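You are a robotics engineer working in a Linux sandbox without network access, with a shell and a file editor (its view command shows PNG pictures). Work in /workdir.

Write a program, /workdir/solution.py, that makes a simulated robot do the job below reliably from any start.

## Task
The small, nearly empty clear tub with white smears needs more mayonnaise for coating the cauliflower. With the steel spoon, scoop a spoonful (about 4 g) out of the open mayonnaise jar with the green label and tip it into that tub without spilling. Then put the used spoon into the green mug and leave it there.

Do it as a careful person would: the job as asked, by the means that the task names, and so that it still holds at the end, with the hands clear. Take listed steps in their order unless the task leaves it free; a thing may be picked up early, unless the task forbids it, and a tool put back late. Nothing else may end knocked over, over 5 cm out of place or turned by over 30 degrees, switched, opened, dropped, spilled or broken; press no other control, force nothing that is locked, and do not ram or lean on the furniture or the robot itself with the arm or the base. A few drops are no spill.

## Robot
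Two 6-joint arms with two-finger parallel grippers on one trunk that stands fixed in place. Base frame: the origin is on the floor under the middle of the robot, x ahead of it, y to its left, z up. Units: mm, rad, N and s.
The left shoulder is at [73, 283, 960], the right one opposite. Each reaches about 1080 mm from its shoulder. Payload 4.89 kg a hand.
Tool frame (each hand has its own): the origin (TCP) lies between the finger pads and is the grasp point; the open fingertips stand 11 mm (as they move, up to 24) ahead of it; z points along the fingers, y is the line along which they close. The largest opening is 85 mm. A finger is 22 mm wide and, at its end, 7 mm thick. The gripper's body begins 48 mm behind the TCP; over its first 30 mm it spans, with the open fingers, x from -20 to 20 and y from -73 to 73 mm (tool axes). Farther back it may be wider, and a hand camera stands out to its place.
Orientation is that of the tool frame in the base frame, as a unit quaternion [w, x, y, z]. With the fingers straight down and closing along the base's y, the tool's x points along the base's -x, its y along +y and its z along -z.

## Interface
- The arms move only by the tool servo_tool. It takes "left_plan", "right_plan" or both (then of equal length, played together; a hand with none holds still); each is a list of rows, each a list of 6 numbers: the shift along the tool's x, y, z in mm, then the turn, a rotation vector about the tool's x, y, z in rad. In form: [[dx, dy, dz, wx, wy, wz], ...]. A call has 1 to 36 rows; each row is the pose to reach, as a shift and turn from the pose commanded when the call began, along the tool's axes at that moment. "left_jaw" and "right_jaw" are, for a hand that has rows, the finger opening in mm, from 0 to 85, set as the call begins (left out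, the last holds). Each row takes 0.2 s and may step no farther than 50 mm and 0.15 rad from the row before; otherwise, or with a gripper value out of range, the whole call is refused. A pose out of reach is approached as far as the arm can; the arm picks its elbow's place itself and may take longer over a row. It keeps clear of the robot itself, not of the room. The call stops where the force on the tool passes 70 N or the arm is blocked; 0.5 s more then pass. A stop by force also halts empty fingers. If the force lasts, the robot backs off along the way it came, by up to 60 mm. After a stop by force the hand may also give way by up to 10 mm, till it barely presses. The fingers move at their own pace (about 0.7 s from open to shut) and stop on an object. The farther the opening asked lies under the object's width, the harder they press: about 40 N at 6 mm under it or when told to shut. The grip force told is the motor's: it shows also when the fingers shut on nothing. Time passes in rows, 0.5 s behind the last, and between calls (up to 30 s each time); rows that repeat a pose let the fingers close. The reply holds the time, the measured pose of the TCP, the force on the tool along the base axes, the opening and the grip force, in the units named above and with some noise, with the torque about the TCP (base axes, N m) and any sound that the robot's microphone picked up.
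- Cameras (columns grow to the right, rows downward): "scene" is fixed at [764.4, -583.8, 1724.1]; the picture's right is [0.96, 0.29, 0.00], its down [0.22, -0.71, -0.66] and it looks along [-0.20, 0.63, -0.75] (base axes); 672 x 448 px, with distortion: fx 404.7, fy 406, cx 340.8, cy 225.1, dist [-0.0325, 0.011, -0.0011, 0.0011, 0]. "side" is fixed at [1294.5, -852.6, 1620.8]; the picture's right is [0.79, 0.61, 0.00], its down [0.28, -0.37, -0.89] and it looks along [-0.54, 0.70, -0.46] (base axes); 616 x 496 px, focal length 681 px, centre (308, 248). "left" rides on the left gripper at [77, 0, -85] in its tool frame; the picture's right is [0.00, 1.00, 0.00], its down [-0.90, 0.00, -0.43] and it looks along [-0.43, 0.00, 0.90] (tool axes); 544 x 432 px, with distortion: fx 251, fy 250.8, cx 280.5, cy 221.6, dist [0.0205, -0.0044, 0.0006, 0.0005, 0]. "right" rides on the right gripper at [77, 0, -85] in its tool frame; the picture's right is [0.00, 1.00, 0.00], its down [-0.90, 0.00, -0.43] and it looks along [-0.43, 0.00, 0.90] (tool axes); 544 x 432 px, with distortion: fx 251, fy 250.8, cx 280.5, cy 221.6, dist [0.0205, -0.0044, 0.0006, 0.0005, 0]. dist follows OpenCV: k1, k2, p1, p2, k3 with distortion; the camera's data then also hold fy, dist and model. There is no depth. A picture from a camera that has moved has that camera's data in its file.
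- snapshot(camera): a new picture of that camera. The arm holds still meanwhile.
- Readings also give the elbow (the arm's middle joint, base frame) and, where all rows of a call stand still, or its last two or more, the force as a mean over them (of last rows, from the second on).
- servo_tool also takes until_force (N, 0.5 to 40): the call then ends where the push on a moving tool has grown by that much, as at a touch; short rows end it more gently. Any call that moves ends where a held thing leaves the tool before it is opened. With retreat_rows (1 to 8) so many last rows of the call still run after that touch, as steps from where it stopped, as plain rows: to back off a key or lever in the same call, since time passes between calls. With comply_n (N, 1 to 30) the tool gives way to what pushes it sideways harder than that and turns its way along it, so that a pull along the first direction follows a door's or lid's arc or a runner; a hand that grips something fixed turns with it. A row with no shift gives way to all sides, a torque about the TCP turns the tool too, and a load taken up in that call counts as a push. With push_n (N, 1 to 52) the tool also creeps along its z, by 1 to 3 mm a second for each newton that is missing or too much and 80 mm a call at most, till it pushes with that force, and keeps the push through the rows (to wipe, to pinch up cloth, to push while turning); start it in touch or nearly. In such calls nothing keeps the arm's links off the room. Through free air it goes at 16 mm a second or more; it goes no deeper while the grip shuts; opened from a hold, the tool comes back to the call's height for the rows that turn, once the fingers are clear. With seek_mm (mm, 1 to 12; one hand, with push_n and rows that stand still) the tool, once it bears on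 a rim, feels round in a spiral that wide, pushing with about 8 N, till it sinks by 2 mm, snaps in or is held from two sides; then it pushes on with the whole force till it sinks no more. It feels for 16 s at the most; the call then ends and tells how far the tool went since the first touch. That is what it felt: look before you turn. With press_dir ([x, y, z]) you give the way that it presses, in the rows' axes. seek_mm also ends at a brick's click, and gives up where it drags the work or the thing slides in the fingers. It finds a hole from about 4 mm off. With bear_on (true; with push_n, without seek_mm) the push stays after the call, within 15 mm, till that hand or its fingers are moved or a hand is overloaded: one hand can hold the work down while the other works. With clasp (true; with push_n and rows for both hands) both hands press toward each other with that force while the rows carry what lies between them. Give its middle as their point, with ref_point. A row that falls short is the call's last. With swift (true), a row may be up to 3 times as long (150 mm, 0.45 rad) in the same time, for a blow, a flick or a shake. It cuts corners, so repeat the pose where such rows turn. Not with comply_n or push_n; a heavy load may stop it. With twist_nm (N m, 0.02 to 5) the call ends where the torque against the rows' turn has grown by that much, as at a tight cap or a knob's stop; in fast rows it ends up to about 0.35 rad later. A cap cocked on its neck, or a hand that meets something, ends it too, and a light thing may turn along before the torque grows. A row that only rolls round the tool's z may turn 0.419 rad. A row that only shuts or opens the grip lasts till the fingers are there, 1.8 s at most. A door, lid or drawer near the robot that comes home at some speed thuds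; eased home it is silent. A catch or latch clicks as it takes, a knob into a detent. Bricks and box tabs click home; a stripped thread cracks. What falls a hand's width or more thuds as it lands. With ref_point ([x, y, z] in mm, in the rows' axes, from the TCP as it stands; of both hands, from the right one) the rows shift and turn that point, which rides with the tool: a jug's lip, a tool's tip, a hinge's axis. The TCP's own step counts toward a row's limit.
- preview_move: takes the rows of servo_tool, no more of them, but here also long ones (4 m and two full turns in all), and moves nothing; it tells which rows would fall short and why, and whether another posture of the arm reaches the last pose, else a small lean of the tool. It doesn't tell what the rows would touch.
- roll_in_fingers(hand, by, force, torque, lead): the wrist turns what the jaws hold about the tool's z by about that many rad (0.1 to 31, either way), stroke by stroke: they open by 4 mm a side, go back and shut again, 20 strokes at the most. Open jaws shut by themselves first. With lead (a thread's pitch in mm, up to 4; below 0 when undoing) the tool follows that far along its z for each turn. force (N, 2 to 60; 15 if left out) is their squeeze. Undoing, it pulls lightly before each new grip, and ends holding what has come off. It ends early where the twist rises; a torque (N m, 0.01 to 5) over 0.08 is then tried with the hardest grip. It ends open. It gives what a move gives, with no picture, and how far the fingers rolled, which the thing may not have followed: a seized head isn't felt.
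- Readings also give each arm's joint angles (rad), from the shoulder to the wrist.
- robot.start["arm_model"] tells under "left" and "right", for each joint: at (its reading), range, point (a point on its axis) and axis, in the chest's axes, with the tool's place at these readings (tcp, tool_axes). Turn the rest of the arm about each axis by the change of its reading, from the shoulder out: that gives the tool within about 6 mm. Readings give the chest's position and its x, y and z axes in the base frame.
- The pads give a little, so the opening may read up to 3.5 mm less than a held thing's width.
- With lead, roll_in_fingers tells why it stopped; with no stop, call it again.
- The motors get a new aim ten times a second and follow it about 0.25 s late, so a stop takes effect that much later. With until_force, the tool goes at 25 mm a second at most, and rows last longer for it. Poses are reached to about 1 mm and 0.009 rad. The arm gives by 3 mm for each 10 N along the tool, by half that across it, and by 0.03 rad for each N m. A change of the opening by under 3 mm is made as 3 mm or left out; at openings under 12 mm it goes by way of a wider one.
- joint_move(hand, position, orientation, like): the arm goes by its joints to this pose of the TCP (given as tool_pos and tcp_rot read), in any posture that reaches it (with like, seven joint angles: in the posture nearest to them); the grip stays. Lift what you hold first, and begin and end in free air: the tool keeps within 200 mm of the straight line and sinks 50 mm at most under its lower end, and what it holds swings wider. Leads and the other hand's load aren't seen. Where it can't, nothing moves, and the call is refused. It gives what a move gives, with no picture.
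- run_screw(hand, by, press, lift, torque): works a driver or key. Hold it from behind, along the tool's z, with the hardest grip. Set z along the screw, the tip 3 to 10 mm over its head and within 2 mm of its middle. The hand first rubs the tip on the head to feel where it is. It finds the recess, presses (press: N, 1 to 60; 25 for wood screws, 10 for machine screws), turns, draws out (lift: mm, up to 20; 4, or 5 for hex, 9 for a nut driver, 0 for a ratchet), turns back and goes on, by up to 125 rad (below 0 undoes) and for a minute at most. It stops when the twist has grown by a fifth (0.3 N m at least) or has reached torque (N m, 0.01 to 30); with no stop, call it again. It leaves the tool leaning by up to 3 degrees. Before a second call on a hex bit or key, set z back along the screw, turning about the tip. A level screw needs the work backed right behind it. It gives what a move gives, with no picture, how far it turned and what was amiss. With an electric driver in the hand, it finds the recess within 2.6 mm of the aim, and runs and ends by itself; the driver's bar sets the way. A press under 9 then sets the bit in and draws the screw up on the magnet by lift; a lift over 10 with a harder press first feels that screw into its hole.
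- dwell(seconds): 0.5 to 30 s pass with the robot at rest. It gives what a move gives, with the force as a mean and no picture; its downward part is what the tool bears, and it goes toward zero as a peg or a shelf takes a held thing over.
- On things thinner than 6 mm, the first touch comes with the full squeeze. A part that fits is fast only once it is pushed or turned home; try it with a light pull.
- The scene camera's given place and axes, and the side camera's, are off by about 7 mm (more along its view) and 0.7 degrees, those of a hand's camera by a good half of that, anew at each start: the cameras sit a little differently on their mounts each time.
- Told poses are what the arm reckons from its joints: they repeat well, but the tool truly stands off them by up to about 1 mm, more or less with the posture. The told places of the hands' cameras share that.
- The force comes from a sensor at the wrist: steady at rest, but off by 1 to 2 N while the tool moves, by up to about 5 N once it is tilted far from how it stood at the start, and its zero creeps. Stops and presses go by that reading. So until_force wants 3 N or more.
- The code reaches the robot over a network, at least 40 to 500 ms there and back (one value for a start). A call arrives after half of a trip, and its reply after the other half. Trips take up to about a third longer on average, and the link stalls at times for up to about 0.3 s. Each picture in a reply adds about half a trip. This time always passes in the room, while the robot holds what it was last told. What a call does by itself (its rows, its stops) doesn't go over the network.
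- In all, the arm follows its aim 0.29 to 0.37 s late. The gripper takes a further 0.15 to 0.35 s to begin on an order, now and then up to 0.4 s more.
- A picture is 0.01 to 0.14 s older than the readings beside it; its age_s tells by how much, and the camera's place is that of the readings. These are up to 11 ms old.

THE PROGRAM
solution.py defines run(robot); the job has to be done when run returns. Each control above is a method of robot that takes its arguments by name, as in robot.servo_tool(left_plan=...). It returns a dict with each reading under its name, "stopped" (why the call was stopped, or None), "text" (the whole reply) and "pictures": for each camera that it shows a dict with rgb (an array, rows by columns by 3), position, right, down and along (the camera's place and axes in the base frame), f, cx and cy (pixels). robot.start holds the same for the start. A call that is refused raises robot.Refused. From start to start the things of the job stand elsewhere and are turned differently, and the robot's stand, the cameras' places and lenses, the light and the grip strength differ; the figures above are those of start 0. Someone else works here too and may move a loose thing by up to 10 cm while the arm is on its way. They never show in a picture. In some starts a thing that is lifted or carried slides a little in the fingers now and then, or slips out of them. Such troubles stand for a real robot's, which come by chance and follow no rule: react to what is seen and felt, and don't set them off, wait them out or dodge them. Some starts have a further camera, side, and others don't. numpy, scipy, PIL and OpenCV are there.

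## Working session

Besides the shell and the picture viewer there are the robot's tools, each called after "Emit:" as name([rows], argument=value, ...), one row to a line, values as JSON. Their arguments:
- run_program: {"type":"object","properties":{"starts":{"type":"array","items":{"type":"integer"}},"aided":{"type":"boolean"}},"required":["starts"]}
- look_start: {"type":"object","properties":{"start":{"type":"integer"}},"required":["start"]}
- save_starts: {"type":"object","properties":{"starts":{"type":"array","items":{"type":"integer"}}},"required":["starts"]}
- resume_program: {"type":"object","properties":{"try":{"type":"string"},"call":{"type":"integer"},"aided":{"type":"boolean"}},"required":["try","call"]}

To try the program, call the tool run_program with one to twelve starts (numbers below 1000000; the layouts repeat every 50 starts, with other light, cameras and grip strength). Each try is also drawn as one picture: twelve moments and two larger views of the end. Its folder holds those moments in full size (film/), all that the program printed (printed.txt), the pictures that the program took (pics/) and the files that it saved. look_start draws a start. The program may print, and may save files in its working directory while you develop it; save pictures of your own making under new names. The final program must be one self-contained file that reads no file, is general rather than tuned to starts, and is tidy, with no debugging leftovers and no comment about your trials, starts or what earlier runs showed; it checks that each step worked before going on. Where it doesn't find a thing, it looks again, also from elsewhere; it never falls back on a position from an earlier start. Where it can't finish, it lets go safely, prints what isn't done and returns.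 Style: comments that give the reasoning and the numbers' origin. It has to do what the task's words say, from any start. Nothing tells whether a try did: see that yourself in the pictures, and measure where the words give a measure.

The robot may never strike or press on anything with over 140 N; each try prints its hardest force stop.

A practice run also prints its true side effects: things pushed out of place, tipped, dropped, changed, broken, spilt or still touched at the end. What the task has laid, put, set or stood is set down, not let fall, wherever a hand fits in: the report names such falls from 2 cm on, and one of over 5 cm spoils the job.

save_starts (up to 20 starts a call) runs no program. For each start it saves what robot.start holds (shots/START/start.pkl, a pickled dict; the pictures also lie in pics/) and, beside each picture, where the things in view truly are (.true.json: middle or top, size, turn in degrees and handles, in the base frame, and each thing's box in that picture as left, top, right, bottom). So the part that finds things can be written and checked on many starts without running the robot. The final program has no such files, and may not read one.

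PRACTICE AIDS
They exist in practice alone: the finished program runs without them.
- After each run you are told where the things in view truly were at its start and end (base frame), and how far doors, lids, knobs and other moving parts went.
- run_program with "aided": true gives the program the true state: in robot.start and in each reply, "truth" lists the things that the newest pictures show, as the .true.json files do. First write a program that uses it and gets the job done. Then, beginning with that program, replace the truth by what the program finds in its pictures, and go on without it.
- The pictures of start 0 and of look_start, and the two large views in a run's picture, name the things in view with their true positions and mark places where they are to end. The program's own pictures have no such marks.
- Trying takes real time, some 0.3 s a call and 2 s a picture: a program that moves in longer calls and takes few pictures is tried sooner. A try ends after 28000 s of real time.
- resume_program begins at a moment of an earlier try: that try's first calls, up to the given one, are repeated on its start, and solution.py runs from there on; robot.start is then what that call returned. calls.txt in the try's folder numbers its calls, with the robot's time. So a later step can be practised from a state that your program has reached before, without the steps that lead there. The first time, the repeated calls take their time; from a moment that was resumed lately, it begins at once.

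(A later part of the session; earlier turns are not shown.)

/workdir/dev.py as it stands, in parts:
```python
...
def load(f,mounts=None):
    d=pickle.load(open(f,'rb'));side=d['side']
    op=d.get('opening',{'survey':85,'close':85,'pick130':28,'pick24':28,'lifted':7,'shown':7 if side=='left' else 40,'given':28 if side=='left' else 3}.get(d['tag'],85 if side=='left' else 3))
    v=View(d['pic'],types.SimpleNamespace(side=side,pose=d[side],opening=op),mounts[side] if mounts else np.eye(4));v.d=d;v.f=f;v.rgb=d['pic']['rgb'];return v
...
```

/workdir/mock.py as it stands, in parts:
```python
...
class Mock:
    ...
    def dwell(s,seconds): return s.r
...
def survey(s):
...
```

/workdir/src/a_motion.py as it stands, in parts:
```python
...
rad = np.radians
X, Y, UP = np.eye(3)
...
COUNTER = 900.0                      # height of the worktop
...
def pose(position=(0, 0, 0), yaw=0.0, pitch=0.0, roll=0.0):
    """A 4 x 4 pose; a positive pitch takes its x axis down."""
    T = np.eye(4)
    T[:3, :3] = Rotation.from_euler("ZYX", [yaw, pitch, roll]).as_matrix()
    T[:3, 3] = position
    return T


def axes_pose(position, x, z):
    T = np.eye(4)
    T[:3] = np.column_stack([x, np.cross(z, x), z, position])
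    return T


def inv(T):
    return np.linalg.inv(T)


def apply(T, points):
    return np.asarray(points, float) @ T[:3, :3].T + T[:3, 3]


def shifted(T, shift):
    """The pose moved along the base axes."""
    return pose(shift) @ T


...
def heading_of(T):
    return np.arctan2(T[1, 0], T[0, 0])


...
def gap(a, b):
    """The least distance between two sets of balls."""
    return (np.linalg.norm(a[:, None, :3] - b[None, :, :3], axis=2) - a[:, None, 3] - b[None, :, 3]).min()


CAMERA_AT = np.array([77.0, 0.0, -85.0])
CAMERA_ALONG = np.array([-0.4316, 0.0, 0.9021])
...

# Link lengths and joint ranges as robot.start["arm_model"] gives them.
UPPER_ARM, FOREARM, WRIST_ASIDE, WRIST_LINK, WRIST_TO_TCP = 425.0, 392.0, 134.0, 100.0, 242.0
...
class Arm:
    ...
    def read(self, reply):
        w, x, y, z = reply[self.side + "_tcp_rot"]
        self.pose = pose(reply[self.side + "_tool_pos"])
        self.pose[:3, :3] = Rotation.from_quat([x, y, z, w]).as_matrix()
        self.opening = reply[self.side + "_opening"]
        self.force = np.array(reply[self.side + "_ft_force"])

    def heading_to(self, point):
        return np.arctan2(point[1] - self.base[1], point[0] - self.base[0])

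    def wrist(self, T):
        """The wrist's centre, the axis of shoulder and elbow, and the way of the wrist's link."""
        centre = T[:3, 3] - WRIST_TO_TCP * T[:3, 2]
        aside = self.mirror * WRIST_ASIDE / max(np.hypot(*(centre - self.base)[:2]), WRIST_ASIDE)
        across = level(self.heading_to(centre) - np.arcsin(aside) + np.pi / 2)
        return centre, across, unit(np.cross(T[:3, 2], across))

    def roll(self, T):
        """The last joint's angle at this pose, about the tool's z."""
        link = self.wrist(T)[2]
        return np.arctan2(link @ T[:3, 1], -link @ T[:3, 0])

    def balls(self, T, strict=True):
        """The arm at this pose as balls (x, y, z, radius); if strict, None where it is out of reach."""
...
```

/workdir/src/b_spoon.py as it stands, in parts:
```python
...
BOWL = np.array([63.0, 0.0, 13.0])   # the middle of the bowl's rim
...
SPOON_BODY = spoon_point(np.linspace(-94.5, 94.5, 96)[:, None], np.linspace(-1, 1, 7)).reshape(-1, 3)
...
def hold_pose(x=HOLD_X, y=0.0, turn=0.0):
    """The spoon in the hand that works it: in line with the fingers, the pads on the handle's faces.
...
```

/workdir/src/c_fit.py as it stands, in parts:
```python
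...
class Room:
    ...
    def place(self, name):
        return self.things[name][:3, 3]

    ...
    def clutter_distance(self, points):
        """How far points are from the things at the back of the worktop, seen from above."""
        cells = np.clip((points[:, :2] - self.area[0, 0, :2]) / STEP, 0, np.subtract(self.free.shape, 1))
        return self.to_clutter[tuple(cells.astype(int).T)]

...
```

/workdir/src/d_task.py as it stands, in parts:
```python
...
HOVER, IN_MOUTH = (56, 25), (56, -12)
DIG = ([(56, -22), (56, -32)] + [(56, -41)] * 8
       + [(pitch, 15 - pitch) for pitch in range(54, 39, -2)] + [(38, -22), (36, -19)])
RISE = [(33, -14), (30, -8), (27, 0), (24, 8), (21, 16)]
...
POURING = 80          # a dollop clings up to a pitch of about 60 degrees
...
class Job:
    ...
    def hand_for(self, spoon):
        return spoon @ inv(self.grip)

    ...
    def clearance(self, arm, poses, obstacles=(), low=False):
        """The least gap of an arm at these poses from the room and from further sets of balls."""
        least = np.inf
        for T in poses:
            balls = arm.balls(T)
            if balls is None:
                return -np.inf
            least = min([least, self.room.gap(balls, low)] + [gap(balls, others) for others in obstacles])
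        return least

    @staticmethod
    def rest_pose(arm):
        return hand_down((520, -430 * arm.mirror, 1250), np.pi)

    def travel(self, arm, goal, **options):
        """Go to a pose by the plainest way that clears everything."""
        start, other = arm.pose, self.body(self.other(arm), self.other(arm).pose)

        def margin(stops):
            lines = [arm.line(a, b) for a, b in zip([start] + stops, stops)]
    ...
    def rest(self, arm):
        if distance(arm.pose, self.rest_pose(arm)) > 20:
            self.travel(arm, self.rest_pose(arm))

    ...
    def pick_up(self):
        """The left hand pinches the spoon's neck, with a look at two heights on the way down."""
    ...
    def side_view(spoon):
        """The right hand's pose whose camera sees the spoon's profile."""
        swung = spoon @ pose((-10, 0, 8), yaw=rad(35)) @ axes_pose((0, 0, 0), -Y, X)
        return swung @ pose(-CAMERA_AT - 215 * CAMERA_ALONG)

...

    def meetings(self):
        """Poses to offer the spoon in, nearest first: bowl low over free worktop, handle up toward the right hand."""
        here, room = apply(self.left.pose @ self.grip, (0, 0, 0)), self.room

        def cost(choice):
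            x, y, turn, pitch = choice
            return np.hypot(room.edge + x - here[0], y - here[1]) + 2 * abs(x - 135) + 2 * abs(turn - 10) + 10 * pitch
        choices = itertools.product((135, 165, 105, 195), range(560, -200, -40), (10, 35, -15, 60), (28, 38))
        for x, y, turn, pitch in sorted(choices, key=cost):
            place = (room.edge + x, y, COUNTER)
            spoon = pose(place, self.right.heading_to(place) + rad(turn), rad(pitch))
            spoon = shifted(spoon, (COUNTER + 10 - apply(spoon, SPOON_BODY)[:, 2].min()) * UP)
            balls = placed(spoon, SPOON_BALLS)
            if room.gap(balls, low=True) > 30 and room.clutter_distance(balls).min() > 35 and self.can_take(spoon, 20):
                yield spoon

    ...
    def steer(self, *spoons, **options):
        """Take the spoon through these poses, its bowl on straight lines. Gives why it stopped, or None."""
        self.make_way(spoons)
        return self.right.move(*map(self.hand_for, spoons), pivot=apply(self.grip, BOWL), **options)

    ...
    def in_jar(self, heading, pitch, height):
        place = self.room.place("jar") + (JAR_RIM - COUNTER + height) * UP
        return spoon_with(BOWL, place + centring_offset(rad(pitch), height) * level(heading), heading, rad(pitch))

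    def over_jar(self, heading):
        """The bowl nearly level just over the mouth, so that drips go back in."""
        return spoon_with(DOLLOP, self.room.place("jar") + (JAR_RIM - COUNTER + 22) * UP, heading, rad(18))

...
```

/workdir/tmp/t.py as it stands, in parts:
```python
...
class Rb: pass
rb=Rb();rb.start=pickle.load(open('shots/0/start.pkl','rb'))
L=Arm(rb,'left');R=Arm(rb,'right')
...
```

```bash
cd /workdir; sed -n 330,800p src/d_task.py; cat mock.py
```

```text
            spoon = self.measure_pinch()
            if not self.can_take(spoon, 4):
                raise SpoonLost("the spoon hangs askew in the left hand")
        taker = spoon @ inv(hold_pose())
        self.travel(right, taker @ pose((0, 0, -70)))
        right.go(taker, step=15)
        right.set_jaw(0)
        if not 1.5 < right.opening < 6:
            raise SpoonLost("the right hand missed the handle")
        left.holding = False
        left.set_jaw(PICK_JAW)
        self.grip, right.holding = hold_pose(), True
        left.go(left.pose @ pose((0, 0, -70)), step=20)
        self.rest(left)
        right.go(shifted(right.pose, 50 * UP), step=15)

    def release(self):
        """Both hands let go and draw back; a spoon that is still held is first set down."""
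        for arm in (self.right, self.left):
            if not arm.holding and arm.opening < PICK_JAW - 2:
                arm.set_jaw(PICK_JAW)
        if not self.right.holding and self.right.pose[2, 3] < 1100:
            self.right.go(self.right.pose @ pose((0, 0, -70)), step=20)
        for arm in (self.right, self.left):
            if arm.holding:
                spoon = arm.pose @ self.grip
                pitch = 0 if arm is self.left else rad(25)
                spoon = spoon_with(BOWL, np.r_[apply(spoon, BOWL)[:2], COUNTER + 30], heading_of(spoon), pitch)
                arm.holding = False
                arm.move(self.hand_for(spoon), self.hand_for(shifted(spoon, -25 * UP)), step=5, until_force=4)
                arm.set_jaw(PICK_JAW)
                arm.go(arm.pose @ pose((0, 0, -70)), step=20)
        if self.left.pose[2, 3] < 1040:
            self.left.go(shifted(self.left.pose, (1040 - self.left.pose[2, 3]) * UP), step=25)

    # ----------------------------------------------------------------- working with the spoon

    def view_bowl(self):
        """The left camera looks into the bowl, which also shows how the spoon sits. Gives the grams on it."""
        right = self.right
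        outline = spoon_outline(first=-40)
        for turn in (-40, 10, -80):
            spoon = right.pose @ self.grip
            view = self.view_of(self.left, apply(spoon, DOLLOP), 150, turn)
            if view is None:
                continue
            # Between the pads the spoon can only shift and turn in its own plane.
            pivot = apply(inv(self.grip), (0, 0, 0))
            guesses = [spoon @ pose(pivot, yaw) @ pose(-pivot) for yaw in rad([0, -6, 6])]
            spoon, score = best_fit([view], outline, guesses, (4, 2, 0.3, 1, 0.2, 2), pivot)
            self.debug = spoon, score, view
            if score > LEAST_SCORE["spoon"]:
                tool = inv(spoon) @ right.pose
                self.grip = hold_pose(*tool[:2, 3], np.arctan2(tool[1, 2], tool[0, 2]))
                return grams_on(view, spoon)
        raise Trouble("cannot see the spoon's bowl")

    def working_heading(self, name, way):
        """The spoon's heading at which the right arm best clears everything on a way."""
        best, best_gap = None, 0.0
        for turn in rad([0, -15, 15, -30, 30, -45, 45]):
            heading = self.right.heading_to(self.room.place(name)) + turn
            found = self.clearance(self.right, [self.hand_for(S) for S in way(heading)])
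            if found > best_gap + 3:
                best, best_gap = heading, found
            if found > 25:
                break
        if best is None:
            raise Trouble("the %s is out of the right arm's reach" % name)
        return best

    def steer(self, *spoons, **options):
        """Take the spoon through these poses, its bowl on straight lines. Gives why it stopped, or None."""
        self.make_way(spoons)
        return self.right.move(*map(self.hand_for, spoons), pivot=apply(self.grip, BOWL), **options)

    def bring(self, spoon):
        """Take the spoon across the worktop and down into a pose."""
        right = self.right
        if distance(right.pose @ self.grip, spoon) > 5:
            self.rest(self.left)
            right.go(shifted(right.pose, 20 * UP), step=10)
            self.travel(right, self.hand_for(shifted(spoon, 20 * UP)), step=20)
        self.steer(spoon, step=10)

    def in_jar(self, heading, pitch, height):
        place = self.room.place("jar") + (JAR_RIM - COUNTER + height) * UP
        return spoon_with(BOWL, place + centring_offset(rad(pitch), height) * level(heading), heading, rad(pitch))

    def over_jar(self, heading):
        """The bowl nearly level just over the mouth, so that drips go back in."""
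        return spoon_with(DOLLOP, self.room.place("jar") + (JAR_RIM - COUNTER + 22) * UP, heading, rad(18))

    def dig(self, heading, depth):
        """One stroke through the mayonnaise, some mm deeper than usual. False if the jar was not in its place."""
        right = self.right
        self.steer(self.in_jar(heading, *HOVER), step=20)
        if not self.still_there("jar"):
            return False
        stroke = ([self.in_jar(heading, pitch, height - depth) for pitch, height in DIG]
                  + [self.in_jar(heading, *step) for step in RISE] + [self.over_jar(heading)])
        self.make_way(stroke[::4] + stroke[-1:])
        if self.steer(self.in_jar(heading, *IN_MOUTH), step=5, until_force=5):
            self.steer(self.in_jar(heading, *HOVER), step=10)
            self.find_again("jar")
            return False
        self.loaded = True
        stopped = right.play([row_to(right.pose, self.hand_for(S)).tolist() for S in stroke + stroke[-1:]])
        if stopped:
            raise Trouble(stopped)
        return True

    def tip_back(self, heading):
        self.steer(self.in_jar(heading, 58, 20), self.in_jar(heading, POURING, 5), step=15)
        self.robot.dwell(seconds=3)
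        self.loaded = False
        self.steer(self.in_jar(heading, 58, 20), self.over_jar(heading), step=15)

    def scoop(self):
        """Dig till the spoon holds a dollop of the right size; a wrong one goes back into the jar."""
        depth = 0.0
        for attempt in range(10):
            heading = self.working_heading("jar", lambda h: [self.over_jar(h), self.in_jar(h, *DIG[2]), self.in_jar(h, *DIG[-1]),
                                                             self.in_jar(h, *RISE[2]), self.in_jar(h, POURING, 5)])
            self.bring(self.over_jar(heading))
            self.view_bowl()
            if not self.dig(heading, depth):
                continue
            grams = self.view_bowl()
            if abs(grams - WANTED) < TOLERANCE + 0.1 * attempt:
                return
            self.tip_back(heading)
            depth = np.clip(depth + 0.8 * np.clip((WANTED - grams) / GRAMS_PER_MM, -4, 4), -8, 6)
        raise Trouble("cannot get a spoonful of the right size")

    def over_tub(self, heading):
        """The way down into the tub and on to pouring, with the tip over its middle."""
        middle = self.room.place("tub") + 5 * level(heading)
        return [spoon_with(TIP, middle + height * UP, heading, rad(pitch))
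                for pitch, height in ((15, 140), (25, 85), (45, 45), (POURING, 28))]

    def tip_out(self):
        """The dollop must be on the spoon over the tub, and gone from it after pouring there."""
        for _ in range(5):
            high, shown, *pour = self.over_tub(self.working_heading("tub", self.over_tub))
            self.bring(high)
            self.steer(shown, step=15)
            if not self.still_there("tub"):
                continue
            if self.view_bowl() < 1.5:
                print("The dollop was lost on the way to the tub.")
                self.loaded = False
                return
            self.steer(pour[0], step=10)
            if not self.still_there("tub"):
                continue
            for wait in (3, 8, 15):
                self.steer(*pour, step=10)
                self.robot.dwell(seconds=wait)
                self.served = True
                self.steer(pour[0], shown, step=15)
                if self.view_bowl() < 1.5:
                    self.loaded = False
                    return
            self.served = False
            raise Trouble("the dollop sticks to the spoon")
        raise Trouble("the tub does not stay in its place")

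    def in_mug(self, heading, pitch, height, ahead):
        return spoon_with(TIP, self.room.place("mug") + height * UP + ahead * level(heading), heading, rad(pitch))

    def into_mug(self, heading):
        """The way in, steep, with the tip going to the far side of the bottom."""
        return [self.in_mug(heading, *step) for step in ((45, 140, 5), (72, 115, 5), (72, 60, 10), (70, 20, 18))]

    def stands_in_mug(self, heading):
        """Whether the handle shows over the mug's rim, leaning the way it was left."""
        handle = SPOON_OUTLINE[SPOON_OUTLINE[:, 0, 0] < 20]
        guesses = [self.in_mug(heading + turn, 55, 10, 22) for turn in rad([0, -20, 20])]
        for turn in (0, 50, -50):
            view = self.view_of(self.right, self.room.place("mug") + 110 * UP, 220, turn)
            self.debug = best_fit([view], handle, guesses, (3, 3, 2, 8, 3, 4), TIP) + (view,)
            if view and self.debug[1] > LEAST_SCORE["spoon"]:
                return True
        return False

    def put_in_mug(self):
        """Stand the spoon's tip on the mug's bottom, lean the handle toward the rim and let go."""
        right = self.right
        for _ in range(5):
            heading = self.working_heading("mug", self.into_mug)
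            high, above, *inside = self.into_mug(heading)
            self.bring(high)
            self.steer(above, step=25)
            if not self.still_there("mug"):
                continue
            self.steer(*inside, self.in_mug(heading, 70, -5, 18), step=5, until_force=4)
            height = apply(right.pose @ self.grip, TIP)[2] - COUNTER
            if height > 25:
                self.steer(above, step=10)
                self.find_again("mug")
                continue
            self.steer(self.in_mug(heading, 62, height + 2, 18), step=6)
            right.holding = False
            right.set_jaw(TAKE_JAW)
            right.go(right.pose @ pose((0, 0, -110)), step=15)
            if not self.stands_in_mug(heading):
                raise SpoonLost("the spoon does not show in the mug")
            self.put_away = True
            return
        raise Trouble("cannot get the spoon into the mug")

    # ----------------------------------------------------------------- the whole

    def work(self):
        """Do what is still to do; where the spoon gets away, find it and take it again."""
        self.survey()
        for _ in range(12):
            try:
                self.rest(self.right)
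                self.pick_up()
                self.hand_over()
                for _ in range(3):
                    if not self.served:
                        self.scoop()
                        self.tip_out()
                self.put_in_mug()
                return
            except SpoonLost as lost:
                print("Taking the spoon again: %s." % lost)
                self.loaded = False
                self.release()
                self.rest(self.right)
                self.find_spoon()
        raise Trouble("cannot keep hold of the spoon")


def run(robot):
    job = Job(robot)
    try:
        job.work()
    except (Trouble, robot.Refused) as trouble:
        print("Stopped: %s." % trouble)
        raise
    for arm in (job.left, job.right):
        job.rest(arm)
import pickle,json,glob,sys,io,contextlib,traceback,time,types
exec(''.join(open('src/'+f).read() for f in ['a_motion.py','b_spoon.py','c_view.py','c_fit.py','d_task.py']))
NAMES={'jar':'vegan mayonnaise jar','tub':'mayonnaise tub','mug':'mug','spoon':'spoon'}
class Mock:
    class Refused(Exception): pass
    def __init__(s,i,rng,jit):
        s.start=pickle.load(open(f'shots/{i}/start.pkl','rb'))
        T={}
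        for f in glob.glob(f'shots/{i}/pics/*.true.json'):
            for t in json.load(open(f))['things']: T[t['name']]=t
        xs=[(T[n]['centre'][0],min(T[n]['size'][:2])/2) for n in NAMES.values()]
        lo=min(x-r for x,r in xs);hi=max(x+r for x,r in xs)
        s.edge=np.clip(578,hi+25-335,lo);s.back=s.edge+335
        if jit:
            T['spoon']['yaw']=rng.uniform(-180,180)
            n=rng.choice(list(NAMES.values())+['spoon']*4)
            for k in range(100):
                a=rng.uniform(0,7);c=np.array(T[n]['centre'])+rng.uniform(50,100)*level(a)
                if all(np.linalg.norm((c-T[m]['centre'])[:2])>(max(T[m]['size'][:2])+max(T[n]['size'][:2]))/2 for m in NAMES.values() if m!=n) and s.edge+45<c[0]<s.back-110:
                    T[n]['centre']=list(c);break
        s.T=T;s.r=dict(s.start)
        s.arms={h:Arm(s,h) for h in ('left','right')};s.rows=0;s.bad=[];s.mingap=1e9;s.log=[]
    def dwell(s,seconds): return s.r
    def servo_tool(s,**k):
        for h,A in s.arms.items():
            if h+'_plan' in k:
                prev=np.zeros(6);pT=A.pose;s.r['stopped']=None
                O=s.arms['left' if h=='right' else 'right'];assert len(k[h+'_plan'])<=36
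                for row in k[h+'_plan']:
                    row=np.array(row);D=pose(row[:3]);D[:3,:3]=Rotation.from_rotvec(row[3:]).as_matrix();T=A.pose@D
                    st=row_to(pT,T)
                    assert np.linalg.norm(st[:3])<50 and np.linalg.norm(st[3:])<0.15,st
                    if A.balls(T) is None or abs(A.roll(T)-A.roll(pT))>1: s.bad.append((h,T[:3,3].round(),[f.name for f in traceback.extract_stack()[3:-3]]))
                    s.mingap=min(s.mingap,gap(A.balls(T,False),O.balls(O.pose,False)))
                    pT=T;s.rows+=1
                s.rows+=3
                A.pose=T;s.r[h+'_tool_pos']=list(T[:3,3]);x,y,z,w=Rotation.from_matrix(T[:3,:3]).as_quat();s.r[h+'_tcp_rot']=[w,x,y,z]
                if h+'_jaw' in k: s.r[h+'_opening']=max(k[h+'_jaw'],7 if h=='left' else 3)
        return s.r
Job.look=lambda s,arm:1
def survey(s):
    m=s.robot;s.sweep(1)
    if int(sys.argv[1])==3: s.sweep(-1)
    R=s.room;R.edge,R.back=m.edge,m.back;R.to_clutter=np.maximum(0,m.back-15-R.area[...,0])
    for n in RIMS:
        t=m.T[NAMES[n]];c=np.r_[t['centre'][:2],900.]
        R.things[n]=pose(c-(n=='mug')*18.5*level(rad(t['yaw'])))
    t=m.T['spoon'];s.spoon=pose(np.r_[t['centre'][:2],900],rad(t['yaw']))
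    if int(sys.argv[1])>=2: s.robot.log.append(len(s.views_of(s.left,s.spoon[:3,3],240,(-45,45))))
Job.survey=survey
fit_lying_spoon=lambda v,g:g
def fit_rim(v,n,g):
    if int(sys.argv[1])==2 and n not in seen: seen.add(n);return None
    return g
Room.find=lambda s,v,n,a:True
fit=lambda v,o,g,*a,**k:(g,1)
def grams_on(v,S):
    job=J[0];job.n=getattr(job,'n',0)+1
    return 0 if job.served or not job.loaded else (2 if job.n<3 else 4)
lw=Job.low_way
def low_way(s,g):
    w=lw(s,g);s.robot.log.append(len(w) if w else '-');return w
Job.low_way=low_way
rng=np.random.default_rng(int(sys.argv[1]));J=[0]
init=Job.__init__
def ini(s,r): init(s,r);J[0]=s
Job.__init__=ini
for i in range(40):
    seen=set()
    m=Mock(i,rng,int(sys.argv[1]));o=io.StringIO();t=time.time()
    try:
        with contextlib.redirect_stdout(o): run(m)
        e=''
    except Exception as x: e=repr(x)+str([f.name+':%d'%f.lineno for f in traceback.extract_tb(x.__traceback__)[2:]])
    print(i,'%.0fs cpu %.1f gap %.0f'%(m.rows*.2,time.time()-t,m.mingap),*m.log,e,m.bad[:1] or '',o.getvalue()[:100].strip())
```

```bash
cd /workdir; cat > t11.py <<'EOF'
import sys
sys.argv=['x','0']
src=open('mock.py').read().split("for i in range(40):")[0]
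exec(src)
for i in [2,9,11,13,21,22,29,35,38,39]:
    m=Mock(i,rng,0);job=Job(m);job.survey();job.grip=hold_pose();R=job.right
    print(i,job.room.place('jar')[:2].round(),job.room.place('tub')[:2].round(),job.room.place('mug')[:2].round(),job.room.edge)
    for turn in rad([0,-15,15,-30,30]):
        h=R.heading_to(job.room.place('jar'))+turn
        W=[job.over_jar(h),job.in_jar(h,*HOVER),job.in_jar(h,*DIG[2]),job.in_jar(h,*DIG[-1]),job.in_jar(h,*RISE[2]),job.in_jar(h,80,5),job.in_jar(h,76,5),job.in_jar(h,72,5),job.in_jar(h,72,-5)]
        print('  ',round(np.degrees(turn)),[round(float(job.clearance(R,[job.hand_for(S)])),0) for S in W])
EOF
python t11.py; cat old/d_task*.py | grep -n "POUR\|pour\|72\|80" | head -30; ls old
```

```text
2 [817. 130.] [ 749. -145.] [ 794. -355.] 578.0
   0 [83.0, 105.0, 49.0, 65.0, 72.0, -inf, 102.0, 99.0, 89.0]
   -15 [83.0, 105.0, 49.0, 65.0, 72.0, -inf, -inf, 99.0, 89.0]
   15 [73.0, 105.0, 49.0, 65.0, 72.0, -inf, -inf, 99.0, 89.0]
   -30 [83.0, 105.0, 49.0, 65.0, 72.0, -inf, -inf, 99.0, 89.0]
   30 [39.0, 105.0, 49.0, 65.0, 69.0, -inf, -inf, 99.0, 89.0]
9 [821. 168.] [731. -11.] [ 712. -319.] 578.0
   0 [65.0, 105.0, 49.0, 65.0, 72.0, -inf, -inf, 99.0, 89.0]
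   -15 [83.0, 105.0, 49.0, 65.0, 72.0, -inf, -inf, 99.0, 89.0]
   15 [5.0, 105.0, 49.0, 65.0, 38.0, -inf, -inf, 99.0, 89.0]
   -30 [83.0, 105.0, 49.0, 65.0, 72.0, -inf, -inf, -inf, -inf]
   30 [-0.0, 105.0, 49.0, 65.0, 39.0, -inf, -inf, -inf, -inf]
11 [722. 227.] [651.  48.] [ 747. -277.] 576.5
   0 [83.0, 105.0, 49.0, 65.0, 72.0, -inf, 102.0, 99.0, 89.0]
   -15 [83.0, 105.0, 49.0, 65.0, 72.0, -inf, 102.0, 99.0, 89.0]
   15 [72.0, 105.0, 49.0, 65.0, 72.0, -inf, 102.0, 99.0, 89.0]
   -30 [83.0, 105.0, 49.0, 65.0, 72.0, -inf, -inf, 99.0, 89.0]
   30 [20.0, 105.0, 49.0, 65.0, 56.0, -inf, -inf, 99.0, 89.0]
13 [750. 208.] [731. -41.] [ 734. -338.] 578.0
   0 [83.0, 105.0, 49.0, 65.0, 72.0, -inf, 102.0, 99.0, 89.0]
   -15 [83.0, 105.0, 49.0, 65.0, 72.0, -inf, 102.0, 99.0, 89.0]
   15 [63.0, 105.0, 49.0, 65.0, 72.0, -inf, 102.0, 99.0, 89.0]
   -30 [83.0, 105.0, 49.0, 65.0, 72.0, -inf, -inf, 99.0, 89.0]
   30 [8.0, 105.0, 49.0, 65.0, 49.0, -inf, -inf, 99.0, 89.0]
21 [805. 152.] [ 779. -147.] [ 875. -453.] 602.0
   0 [83.0, 105.0, 49.0, 65.0, 72.0, -inf, 102.0, 99.0, 89.0]
   -15 [83.0, 105.0, 49.0, 65.0, 72.0, -inf, -inf, 99.0, 89.0]
   15 [82.0, 105.0, 49.0, 65.0, 72.0, -inf, -inf, 99.0, 89.0]
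   -30 [83.0, 105.0, 49.0, 65.0, 72.0, -inf, -inf, 99.0, 89.0]
   30 [74.0, 105.0, 49.0, 65.0, 72.0, -inf, -inf, 99.0, 89.0]
22 [826. 114.] [755. -86.] [ 680. -348.] 578.0
   0 [45.0, 105.0, 49.0, 65.0, 64.0, -inf, 102.0, 99.0, 89.0]
   -15 [83.0, 105.0, 49.0, 65.0, 72.0, -inf, 102.0, 99.0, 89.0]
   15 [-2.0, 105.0, 49.0, 65.0, 33.0, -inf, 102.0, 99.0, 89.0]
   -30 [83.0, 105.0, 49.0, 65.0, 72.0, -inf, -inf, 99.0, 89.0]
   30 [0.0, 105.0, 49.0, 65.0, 40.0, -inf, -inf, 99.0, 89.0]
29 [809. 133.] [723. -79.] [ 788. -310.] 578.0
   0 [83.0, 105.0, 49.0, 65.0, 72.0, -inf, 102.0, 99.0, 89.0]
   -15 [83.0, 105.0, 49.0, 65.0, 72.0, -inf, 102.0, 99.0, 89.0]
   15 [74.0, 105.0, 49.0, 65.0, 72.0, -inf, 102.0, 99.0, 89.0]
   -30 [83.0, 105.0, 49.0, 65.0, 72.0, -inf, -inf, 99.0, 89.0]
   30 [43.0, 105.0, 49.0, 65.0, 72.0, -inf, -inf, 99.0, 89.0]
35 [753. 254.] [707.  50.] [ 754. -259.] 578.0
   0 [83.0, 105.0, 49.0, 65.0, 72.0, -inf, -inf, 99.0, 89.0]
   -15 [83.0, 105.0, 49.0, 65.0, 72.0, -inf, -inf, -inf, 89.0]
   15 [48.0, 105.0, 49.0, 65.0, 71.0, -inf, -inf, -inf, 89.0]
   -30 [83.0, 105.0, 49.0, 65.0, 72.0, -inf, -inf, -inf, -inf]
   30 [3.0, 105.0, 49.0, 65.0, 43.0, -inf, -inf, -inf, -inf]
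38 [789. 144.] [707. -97.] [ 698. -327.] 578.0
   0 [72.0, 105.0, 49.0, 65.0, 72.0, -inf, 102.0, 99.0, 89.0]
   -15 [83.0, 105.0, 49.0, 65.0, 72.0, -inf, 102.0, 99.0, 89.0]
   15 [17.0, 105.0, 49.0, 65.0, 45.0, -inf, 102.0, 99.0, 89.0]
   -30 [83.0, 105.0, 49.0, 65.0, 72.0, -inf, -inf, 99.0, 89.0]
   30 [1.0, 105.0, 49.0, 65.0, 40.0, -inf, -inf, 99.0, 89.0]
39 [781. 149.] [ 703. -108.] [ 682. -391.] 578.0
   0 [83.0, 105.0, 49.0, 65.0, 72.0, -inf, 102.0, 99.0, 89.0]
   -15 [83.0, 105.0, 49.0, 65.0, 72.0, -inf, 102.0, 99.0, 89.0]
   15 [29.0, 105.0, 49.0, 65.0, 58.0, -inf, 102.0, 99.0, 89.0]
   -30 [83.0, 105.0, 49.0, 65.0, 72.0, -inf, 102.0, 99.0, 89.0]
   30 [1.0, 105.0, 49.0, 65.0, 41.0, -inf, 102.0, 99.0, 89.0]
36:        self.edge = 480.0    # x of the worktop's front edge, on the safe side till it is seen
128:        for arm, stations in ((self.right, (30, -90, -210, -330, -450)), (self.left, (80, 200, 320, 440, 560))):
149:            found = self.clearance(arm, [shifted(T, h * UP) for h in (0, 40, 80, 130)], counter=False)
291:        path = [(12, 160), (15, 95), (45, 45), (80, 28)]
315:        path = [(72, 120, 5), (72, 60, 10), (70, 20, 18)]
c_truth.py
d_task_aided.py
```

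```bash
cd /workdir; python - <<'EOF'
import re
s=open('src/d_task.py').read()
s=s.replace('''        self.steer(self.in_jar(heading, 58, 20), self.in_jar(heading, POURING, 5), step=15)
        self.robot.dwell(seconds=3)
        self.loaded = False
        self.steer(self.in_jar(heading, 58, 20), self.over_jar(heading), step=15)''','''        """Roll the bowl over in the jar's mouth; a steeper pitch would take the arm to the end of its reach."""
        upright = self.in_jar(heading, 56, 5)
        self.steer(self.in_jar(heading, *HOVER), upright, upright @ pose(BOWL, roll=-rad(POURING)) @ pose(-BOWL), step=15)
        self.robot.dwell(seconds=3)
        self.loaded = False
        self.steer(upright, self.in_jar(heading, *HOVER), self.over_jar(heading), step=15)''')
s=s.replace('''self.in_jar(h, *RISE[2]), self.in_jar(h, POURING, 5)])''','''self.in_jar(h, *RISE[2]), self.in_jar(h, *HOVER)])''')
open('src/d_task.py','w').write(s)
EOF
cat > t11.py <<'EOF'
import sys
sys.argv=['x','0']
src=open('mock.py').read().split("for i in range(40):")[0]
exec(src)
for i in [1,0,4,7,11,19,31,33,37,2,3]:
    seen=set()
    m=Mock(i,rng,0);job=Job(m);job.survey();R=job.right;L=job.left
    job.rest(R);job.pick_up()
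    S=job.spoon
    print(i,'jar',job.room.place('jar')[:2].round(),'tub',job.room.place('tub')[:2].round(),'mug',job.room.place('mug')[:2].round(),job.room.edge,'spoon',S[:2,3].round(),round(np.degrees(heading_of(S))),'grip x',job.grip[:3,0].round(2),'roll',round(L.roll(L.pose),2))
    M=list(job.meetings())
    print('   ',len(M),[(int(s[0,3]),int(s[1,3]),round(np.degrees(heading_of(s))),round(L.roll(job.hand_for(s)),1)) for s in M[:8]])
EOF
python t11.py
```

```text
1 jar [679. 182.] tub [716. -35.] mug [ 676. -276.] 578.0 spoon [750. 533.] 27 grip x [ 1. -0. -0.] roll 3.03
    0 []
0 jar [673. 177.] tub [704. -28.] mug [ 752. -256.] 578.0 spoon [715. 528.] 10 grip x [ 1.  0. -0.] roll -2.95
    1 [(743, 120, 48, np.float64(2.4))]
4 jar [618. 187.] tub [662. -32.] mug [ 697. -265.] 576.0 spoon [665. 420.] -114 grip x [1. 0. 0.] roll -0.95
    8 [(711, 160, 52, np.float64(2.4)), (711, 120, 50, np.float64(2.4)), (741, 160, 50, np.float64(2.4)), (711, 80, 48, np.float64(2.3)), (741, 120, 48, np.float64(2.4)), (681, 80, 49, np.float64(2.3)), (741, 80, 71, np.float64(1.9)), (771, 40, 68, np.float64(1.9))]
7 jar [661. 238.] tub [651. -16.] mug [ 679. -205.] 576.5 spoon [631. 445.] 97 grip x [1. 0. 0.] roll 1.76
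    2 [(711, 80, 73, np.float64(1.9)), (741, 80, 71, np.float64(1.9))]
11 jar [722. 227.] tub [651.  48.] mug [ 747. -277.] 576.5 spoon [752. 489.] 113 grip x [ 1.  0. -0.] roll 1.49
    2 [(771, 40, 68, np.float64(1.9)), (771, 0, 66, np.float64(1.9))]
19 jar [592. 158.] tub [620. -37.] mug [ 601. -233.] 545.5 spoon [583. 349.] 52 grip x [1. 0. 0.] roll 2.38
    2 [(680, 160, 78, np.float64(1.9)), (650, 80, 25, np.float64(2.6))]
31 jar [626. 184.] tub [687. -10.] mug [ 721. -376.] 578.0 spoon [649. 474.] 31 grip x [ 1. -0. -0.] roll 2.93
    4 [(713, 160, 52, np.float64(2.4)), (713, 120, 50, np.float64(2.4)), (743, 160, 50, np.float64(2.4)), (743, 120, 48, np.float64(2.4))]
33 jar [632. 141.] tub [677. -70.] mug [ 719. -320.] 578.0 spoon [673. 306.] -13 grip x [ 1. -0. -0.] roll -2.89
    7 [(713, 80, 47, np.float64(2.3)), (743, 120, 48, np.float64(2.4)), (713, 40, 45, np.float64(2.3)), (743, 80, 71, np.float64(1.9)), (743, 40, 69, np.float64(1.9)), (773, 40, 68, np.float64(1.9)), (773, 0, 65, np.float64(1.9))]
37 jar [641. 250.] tub [640.  44.] mug [ 707. -142.] 565.5 spoon [642. 510.] -111 grip x [ 1.  0. -0.] roll -0.84
    3 [(730, 200, 53, np.float64(2.4)), (730, 160, 51, np.float64(2.4)), (760, 160, 50, np.float64(2.4))]
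2 jar [817. 130.] tub [ 749. -145.] mug [ 794. -355.] 578.0 spoon [692. 263.] -110 grip x [ 1. -0. -0.] roll -1.28
    39 [(713, 200, 54, np.float64(2.3)), (713, 280, 32, np.float64(2.7)), (713, 240, 30, np.float64(2.7)), (683, 240, 57, np.float64(2.3)), (713, 320, 34, np.float64(2.7)), (683, 200, 55, np.float64(2.3)), (683, 280, 33, np.float64(2.7)), (683, 240, 32, np.float64(2.7))]
3 jar [636. 184.] tub [692. -92.] mug [ 756. -323.] 578.0 spoon [722. 441.] 177 grip x [ 1.  0. -0.] roll 0.3
    11 [(713, 120, 50, np.float64(2.4)), (743, 160, 50, np.float64(2.4)), (713, 80, 47, np.float64(2.3)), (743, 120, 48, np.float64(2.4)), (713, 40, 45, np.float64(2.3)), (713, 40, 70, np.float64(1.9)), (683, 40, 46, np.float64(2.3)), (743, 80, 71, np.float64(1.9))]
```

```bash
cd /workdir; python - <<'EOF'
import re,pickle
st=pickle.load(open('shots/0/start.pkl','rb'))
print(st['arm_model']['left']['range'])
s=open('src/d_task.py').read()
a=s.index('    @staticmethod\n    def side_view');b=s.index('    def meetings')
s=s[:a]+'''    def side_view(self, spoon):
        """A clear pose of the right hand whose camera sees the offered spoon from aside, or None."""
        giver = self.left.balls(self.hand_for(spoon), strict=False)
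        for swing, lift in rad([(35, 0), (35, 18), (20, 0), (20, 18), (5, 0), (5, 18)]):
            T = (spoon @ pose((-10, 0, 8), swing, lift) @ axes_pose((0, 0, 0), -Y, X)
                 @ pose(-CAMERA_AT - 215 * CAMERA_ALONG))
            if self.clearance(self.right, [T], [giver]) > 20:
                return T
        return None

    def can_take(self, spoon, margin):
        """Whether the right hand gets at the handle of the spoon that the left holds in this pose."""
        taker, giver = spoon @ inv(hold_pose()), self.hand_for(spoon)
        takes = [taker, taker @ pose((0, 0, -70))]
        return (self.clearance(self.left, [giver, giver @ pose((0, 0, -70))]) > margin / 2
                and self.clearance(self.right, takes) > margin
                and self.clearance(self.right, takes, [self.left.balls(giver)]) > 2)

'''+s[b:]
s=s.replace('''            if room.gap(balls, low=True) > 30 and room.clutter_distance(balls).min() > 35 and self.can_take(spoon, 20):
                yield spoon''','''            if (room.gap(balls, low=True) > 30 and room.clutter_distance(balls).min() > 35
                    and self.can_take(spoon, 20) and self.side_view(spoon) is not None):
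                yield spoon''')
open('src/d_task.py','w').write(s)
EOF
python t11.py | sed 's/np.float64//g'
```

```text
[[-2.96706, 2.96706], [-1.65806, 1.95477], [0.0, 0.0], [0.03491, 2.86234], [-1.15192, 4.76475], [-2.96706, 2.96706], [-3.05433, 3.05433]]
1 jar [679. 182.] tub [716. -35.] mug [ 676. -276.] 578.0 spoon [750. 533.] 27 grip x [ 1. -0. -0.] roll 3.03
    13 [(713, 440, 38, (2.8)), (683, 520, 41, (2.9)), (683, 480, 40, (2.9)), (683, 440, 39, (2.8)), (683, 400, 38, (2.8)), (683, 440, 64, (2.6)), (713, 400, 36, (2.9)), (683, 480, 40, (2.9))]
0 jar [673. 177.] tub [704. -28.] mug [ 752. -256.] 578.0 spoon [715. 528.] 10 grip x [ 1.  0. -0.] roll -2.95
    13 [(683, 520, 41, (2.9)), (683, 480, 40, (2.9)), (683, 440, 39, (2.8)), (683, 400, 38, (2.8)), (683, 440, 64, (2.6)), (713, 400, 36, (2.9)), (683, 440, 39, (2.9)), (683, 400, 38, (2.8))]
4 jar [618. 187.] tub [662. -32.] mug [ 697. -265.] 576.0 spoon [665. 420.] -114 grip x [1. 0. 0.] roll -0.95
    24 [(711, 240, 80, (2.0)), (711, 160, 52, (2.4)), (711, 200, 79, (2.0)), (771, 360, 83, (2.1)), (711, 120, 50, (2.4)), (741, 240, 79, (2.0)), (681, 120, 26, (2.6)), (711, 160, 77, (1.9))]
7 jar [661. 238.] tub [651. -16.] mug [ 679. -205.] 576.5 spoon [631. 445.] 97 grip x [1. 0. 0.] roll 1.76
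    10 [(681, 480, 40, (2.9)), (681, 480, 40, (2.9)), (711, 160, 27, (2.6)), (711, 80, 48, (2.3)), (771, 280, 80, (2.1)), (771, 240, 78, (2.0)), (711, 80, 73, (1.9)), (771, 200, 76, (2.0))]
11 jar [722. 227.] tub [651.  48.] mug [ 747. -277.] 576.5 spoon [752. 489.] 113 grip x [ 1.  0. -0.] roll 1.49
    15 [(711, 480, 39, (2.9)), (711, 480, 64, (2.6)), (681, 480, 40, (2.9)), (681, 520, 42, (2.9)), (681, 480, 65, (2.6)), (711, 400, 37, (2.9)), (681, 480, 40, (2.9)), (711, 360, 35, (2.8))]
19 jar [592. 158.] tub [620. -37.] mug [ 601. -233.] 545.5 spoon [583. 349.] 52 grip x [1. 0. 0.] roll 2.38
    11 [(710, 360, 85, (2.1)), (680, 160, 78, (1.9)), (710, 200, 79, (2.0)), (740, 360, 84, (2.1)), (740, 320, 82, (2.1)), (710, 160, 77, (1.9)), (740, 280, 81, (2.1)), (740, 240, 79, (2.0))]
31 jar [626. 184.] tub [687. -10.] mug [ 721. -376.] 578.0 spoon [649. 474.] 31 grip x [ 1. -0. -0.] roll 2.93
    18 [(713, 160, 52, (2.4)), (713, 200, 79, (2.0)), (773, 360, 83, (2.1)), (713, 120, 50, (2.4)), (743, 240, 79, (2.0)), (683, 120, 26, (2.6)), (773, 320, 81, (2.1)), (743, 160, 50, (2.4))]
33 jar [632. 141.] tub [677. -70.] mug [ 719. -320.] 578.0 spoon [673. 306.] -13 grip x [ 1. -0. -0.] roll -2.89
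    15 [(713, 80, 47, (2.3)), (743, 200, 77, (2.0)), (743, 120, 48, (2.4)), (713, 40, 45, (2.3)), (773, 320, 81, (2.1)), (743, 160, 75, (2.0)), (743, 120, 73, (1.9)), (773, 200, 76, (2.0))]
37 jar [641. 250.] tub [640.  44.] mug [ 707. -142.] 565.5 spoon [642. 510.] -111 grip x [ 1.  0. -0.] roll -0.84
    10 [(670, 480, 41, (2.9)), (730, 280, 81, (2.1)), (730, 200, 53, (2.4)), (760, 320, 82, (2.1)), (730, 240, 80, (2.0)), (730, 160, 51, (2.4)), (760, 280, 80, (2.1)), (730, 120, 49, (2.4))]
2 jar [817. 130.] tub [ 749. -145.] mug [ 794. -355.] 578.0 spoon [692. 263.] -110 grip x [ 1. -0. -0.] roll -1.28
    103 [(713, 280, 57, (2.4)), (713, 240, 55, (2.3)), (713, 320, 59, (2.4)), (713, 200, 54, (2.3)), (713, 280, 32, (2.7)), (683, 280, 58, (2.3)), (713, 240, 30, (2.7)), (683, 240, 57, (2.3))]
3 jar [636. 184.] tub [692. -92.] mug [ 756. -323.] 578.0 spoon [722. 441.] 177 grip x [ 1.  0. -0.] roll 0.3
    27 [(713, 120, 50, (2.3)), (743, 160, 50, (2.3)), (773, 360, 83, (2.1)), (713, 120, 25, (2.6)), (743, 240, 79, (2.0)), (713, 120, 50, (2.4)), (773, 280, 79, (2.1)), (743, 160, 50, (2.4))]
```

```bash
cd /workdir; cat > t12.py <<'EOF'
import sys
I=int(sys.argv[1])
sys.argv=['x','0']
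src=open('mock.py').read().split("for i in range(40):")[0]
exec(src)
for i in [I]:
    seen=set()
    m=Mock(i,rng,0);job=Job(m);job.survey();R=job.right;L=job.left;room=job.room
    job.rest(R);job.pick_up()
    print('jar',room.place('jar'),R.base)
    for x,y,turn,pitch in itertools.product((90,135,180),(520,440,360),(-15,10,35),(28,38)):
        place=(room.edge+x,y,COUNTER)
        spoon = pose(place, R.heading_to(place) + rad(turn), rad(pitch))
        spoon = shifted(spoon, (COUNTER + 10 - apply(spoon, SPOON_BODY)[:, 2].min()) * UP)
        taker, giver = spoon @ inv(hold_pose()), job.hand_for(spoon)
        c,a,l=R.wrist(taker);span=np.linalg.norm(c-WRIST_LINK*l-WRIST_ASIDE*a-R.base)
        b=R.balls(taker,False)
        gaps=[room.gap(b[k:k+1]) for k in range(len(b))]
        print(x,y,turn,pitch,'L',round(L.roll(giver),2),'%.0f'%job.clearance(L,[giver, giver @ pose((0, 0, -70))]),'R span %.0f roll %.2f'%(span,R.roll(taker)),'gap %.0f at %d'%(min(gaps),np.argmin(gaps)),'back %.0f'%job.clearance(R,[taker@pose((0,0,-70))]),'LR %.0f'%gap(b,L.balls(giver,False)),job.side_view(spoon) is not None)
EOF
python t12.py 4
```

```text
jar [618. 187. 900.] [  60.1 -419.9  960.2]
90 520 -15 28 L 2.89 36 R span 797 roll -1.50 gap -21 at 23 back 25 LR 56 True
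90 520 -15 38 L 2.92 46 R span 811 roll -1.47 gap -19 at 23 back 35 LR 56 True
90 520 10 28 L 2.55 36 R span 788 roll -1.72 gap -45 at 24 back 12 LR 56 False
90 520 10 38 L 2.63 46 R span 802 roll -1.78 gap -24 at 22 back 27 LR 56 True
90 520 35 28 L 2.18 36 R span 833 roll -2.04 gap -45 at 27 back -35 LR 56 False
90 520 35 38 L 2.28 46 R span 842 roll -2.18 gap -26 at 28 back 14 LR 56 False
90 440 -15 28 L 2.82 36 R span 730 roll -1.50 gap 9 at 23 back 21 LR 56 True
90 440 -15 38 L 2.87 46 R span 744 roll -1.48 gap 3 at 23 back 54 LR 56 True
90 440 10 28 L 2.48 36 R span 721 roll -1.73 gap -7 at 23 back -7 LR 56 True
90 440 10 38 L 2.57 46 R span 735 roll -1.79 gap 9 at 26 back 19 LR 56 True
90 440 35 28 L 2.1 36 R span 766 roll -2.07 gap -28 at 30 back -15 LR 56 False
90 440 35 38 L 2.21 46 R span 776 roll -2.20 gap -13 at 28 back 10 LR 56 True
90 360 -15 28 L 2.76 36 R span 665 roll -1.50 gap -24 at 48 back 18 LR 56 False
90 360 -15 38 L 2.81 46 R span 680 roll -1.48 gap 6 at 48 back 46 LR 56 True
90 360 10 28 L 2.41 36 R span 655 roll -1.74 gap -40 at 43 back -27 LR 56 True
90 360 10 38 L 2.51 46 R span 670 roll -1.80 gap -11 at 41 back -16 LR 56 True
90 360 35 28 L 2.01 36 R span 701 roll -2.09 gap -40 at 43 back -27 LR 56 True
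90 360 35 38 L 2.12 46 R span 711 roll -2.23 gap -10 at 41 back -16 LR 56 True
135 520 -15 28 L 2.89 36 R span 823 roll -1.50 gap -45 at 23 back -9 LR 56 False
135 520 -15 38 L 2.93 -inf R span 836 roll -1.47 gap -25 at 23 back 16 LR 46 True
135 520 10 28 L 2.55 36 R span 813 roll -1.72 gap -45 at 25 back -16 LR 56 False
135 520 10 38 L 2.63 46 R span 828 roll -1.78 gap -24 at 24 back 16 LR 56 False
135 520 35 28 L 2.17 36 R span 859 roll -2.03 gap -43 at 28 back -inf LR 56 False
135 520 35 38 L 2.27 46 R span 867 roll -2.17 gap -26 at 28 back -inf LR 56 False
135 440 -15 28 L 2.83 36 R span 757 roll -1.50 gap -20 at 23 back 2 LR 56 True
135 440 -15 38 L 2.88 -inf R span 771 roll -1.48 gap -19 at 23 back 47 LR 56 True
135 440 10 28 L 2.49 36 R span 748 roll -1.73 gap -32 at 30 back -16 LR 56 True
135 440 10 38 L 2.57 46 R span 762 roll -1.79 gap -16 at 26 back 14 LR 56 True
135 440 35 28 L 2.1 36 R span 793 roll -2.06 gap -15 at 27 back -7 LR 56 True
135 440 35 38 L 2.2 46 R span 802 roll -2.19 gap -19 at 28 back 39 LR 56 False
135 360 -15 28 L 2.77 36 R span 694 roll -1.50 gap -24 at 48 back -7 LR 56 False
135 360 -15 38 L 2.83 46 R span 708 roll -1.48 gap 6 at 48 back 26 LR 56 True
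135 360 10 28 L 2.42 36 R span 684 roll -1.74 gap -40 at 43 back -29 LR 56 True
135 360 10 38 L 2.51 46 R span 699 roll -1.80 gap -6 at 41 back -16 LR 56 True
135 360 35 28 L 2.02 36 R span 729 roll -2.08 gap -27 at 50 back -6 LR 56 True
135 360 35 38 L 2.13 46 R span 739 roll -2.21 gap 6 at 50 back 16 LR 56 True
180 520 -15 28 L 2.89 -inf R span 849 roll -1.50 gap -45 at 21 back -43 LR 56 False
180 520 -15 38 L 2.93 -inf R span 862 roll -1.47 gap -30 at 21 back -inf LR 17 False
180 520 10 28 L 2.55 36 R span 840 roll -1.72 gap -45 at 25 back -43 LR 56 False
180 520 10 38 L 2.63 -inf R span 854 roll -1.77 gap -24 at 25 back -2 LR 56 False
180 520 35 28 L 2.16 36 R span 885 roll -2.03 gap -10 at 28 back -inf LR 56 False
180 520 35 38 L 2.27 46 R span 894 roll -2.16 gap -16 at 28 back -inf LR 56 False
180 440 -15 28 L 2.84 30 R span 785 roll -1.50 gap -45 at 22 back -0 LR 56 True
180 440 -15 38 L 2.88 -inf R span 799 roll -1.47 gap -25 at 22 back 27 LR 49 True
180 440 10 28 L 2.49 36 R span 776 roll -1.72 gap -45 at 27 back -14 LR 56 True
180 440 10 38 L 2.58 46 R span 790 roll -1.78 gap -39 at 28 back 26 LR 56 True
180 440 35 28 L 2.1 36 R span 821 roll -2.05 gap -4 at 18 back 12 LR 56 False
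180 440 35 38 L 2.2 46 R span 830 roll -2.18 gap -9 at 28 back 52 LR 56 False
180 360 -15 28 L 2.79 29 R span 724 roll -1.50 gap -15 at 49 back -11 LR 56 True
180 360 -15 38 L 2.84 -inf R span 737 roll -1.48 gap 7 at 25 back 8 LR 56 True
180 360 10 28 L 2.44 36 R span 714 roll -1.73 gap -28 at 43 back -29 LR 56 True
180 360 10 38 L 2.52 46 R span 729 roll -1.79 gap 9 at 43 back -13 LR 56 True
180 360 35 28 L 2.03 36 R span 759 roll -2.07 gap -16 at 28 back -4 LR 56 True
180 360 35 38 L 2.13 46 R span 769 roll -2.20 gap 28 at 50 back 49 LR 56 True
```

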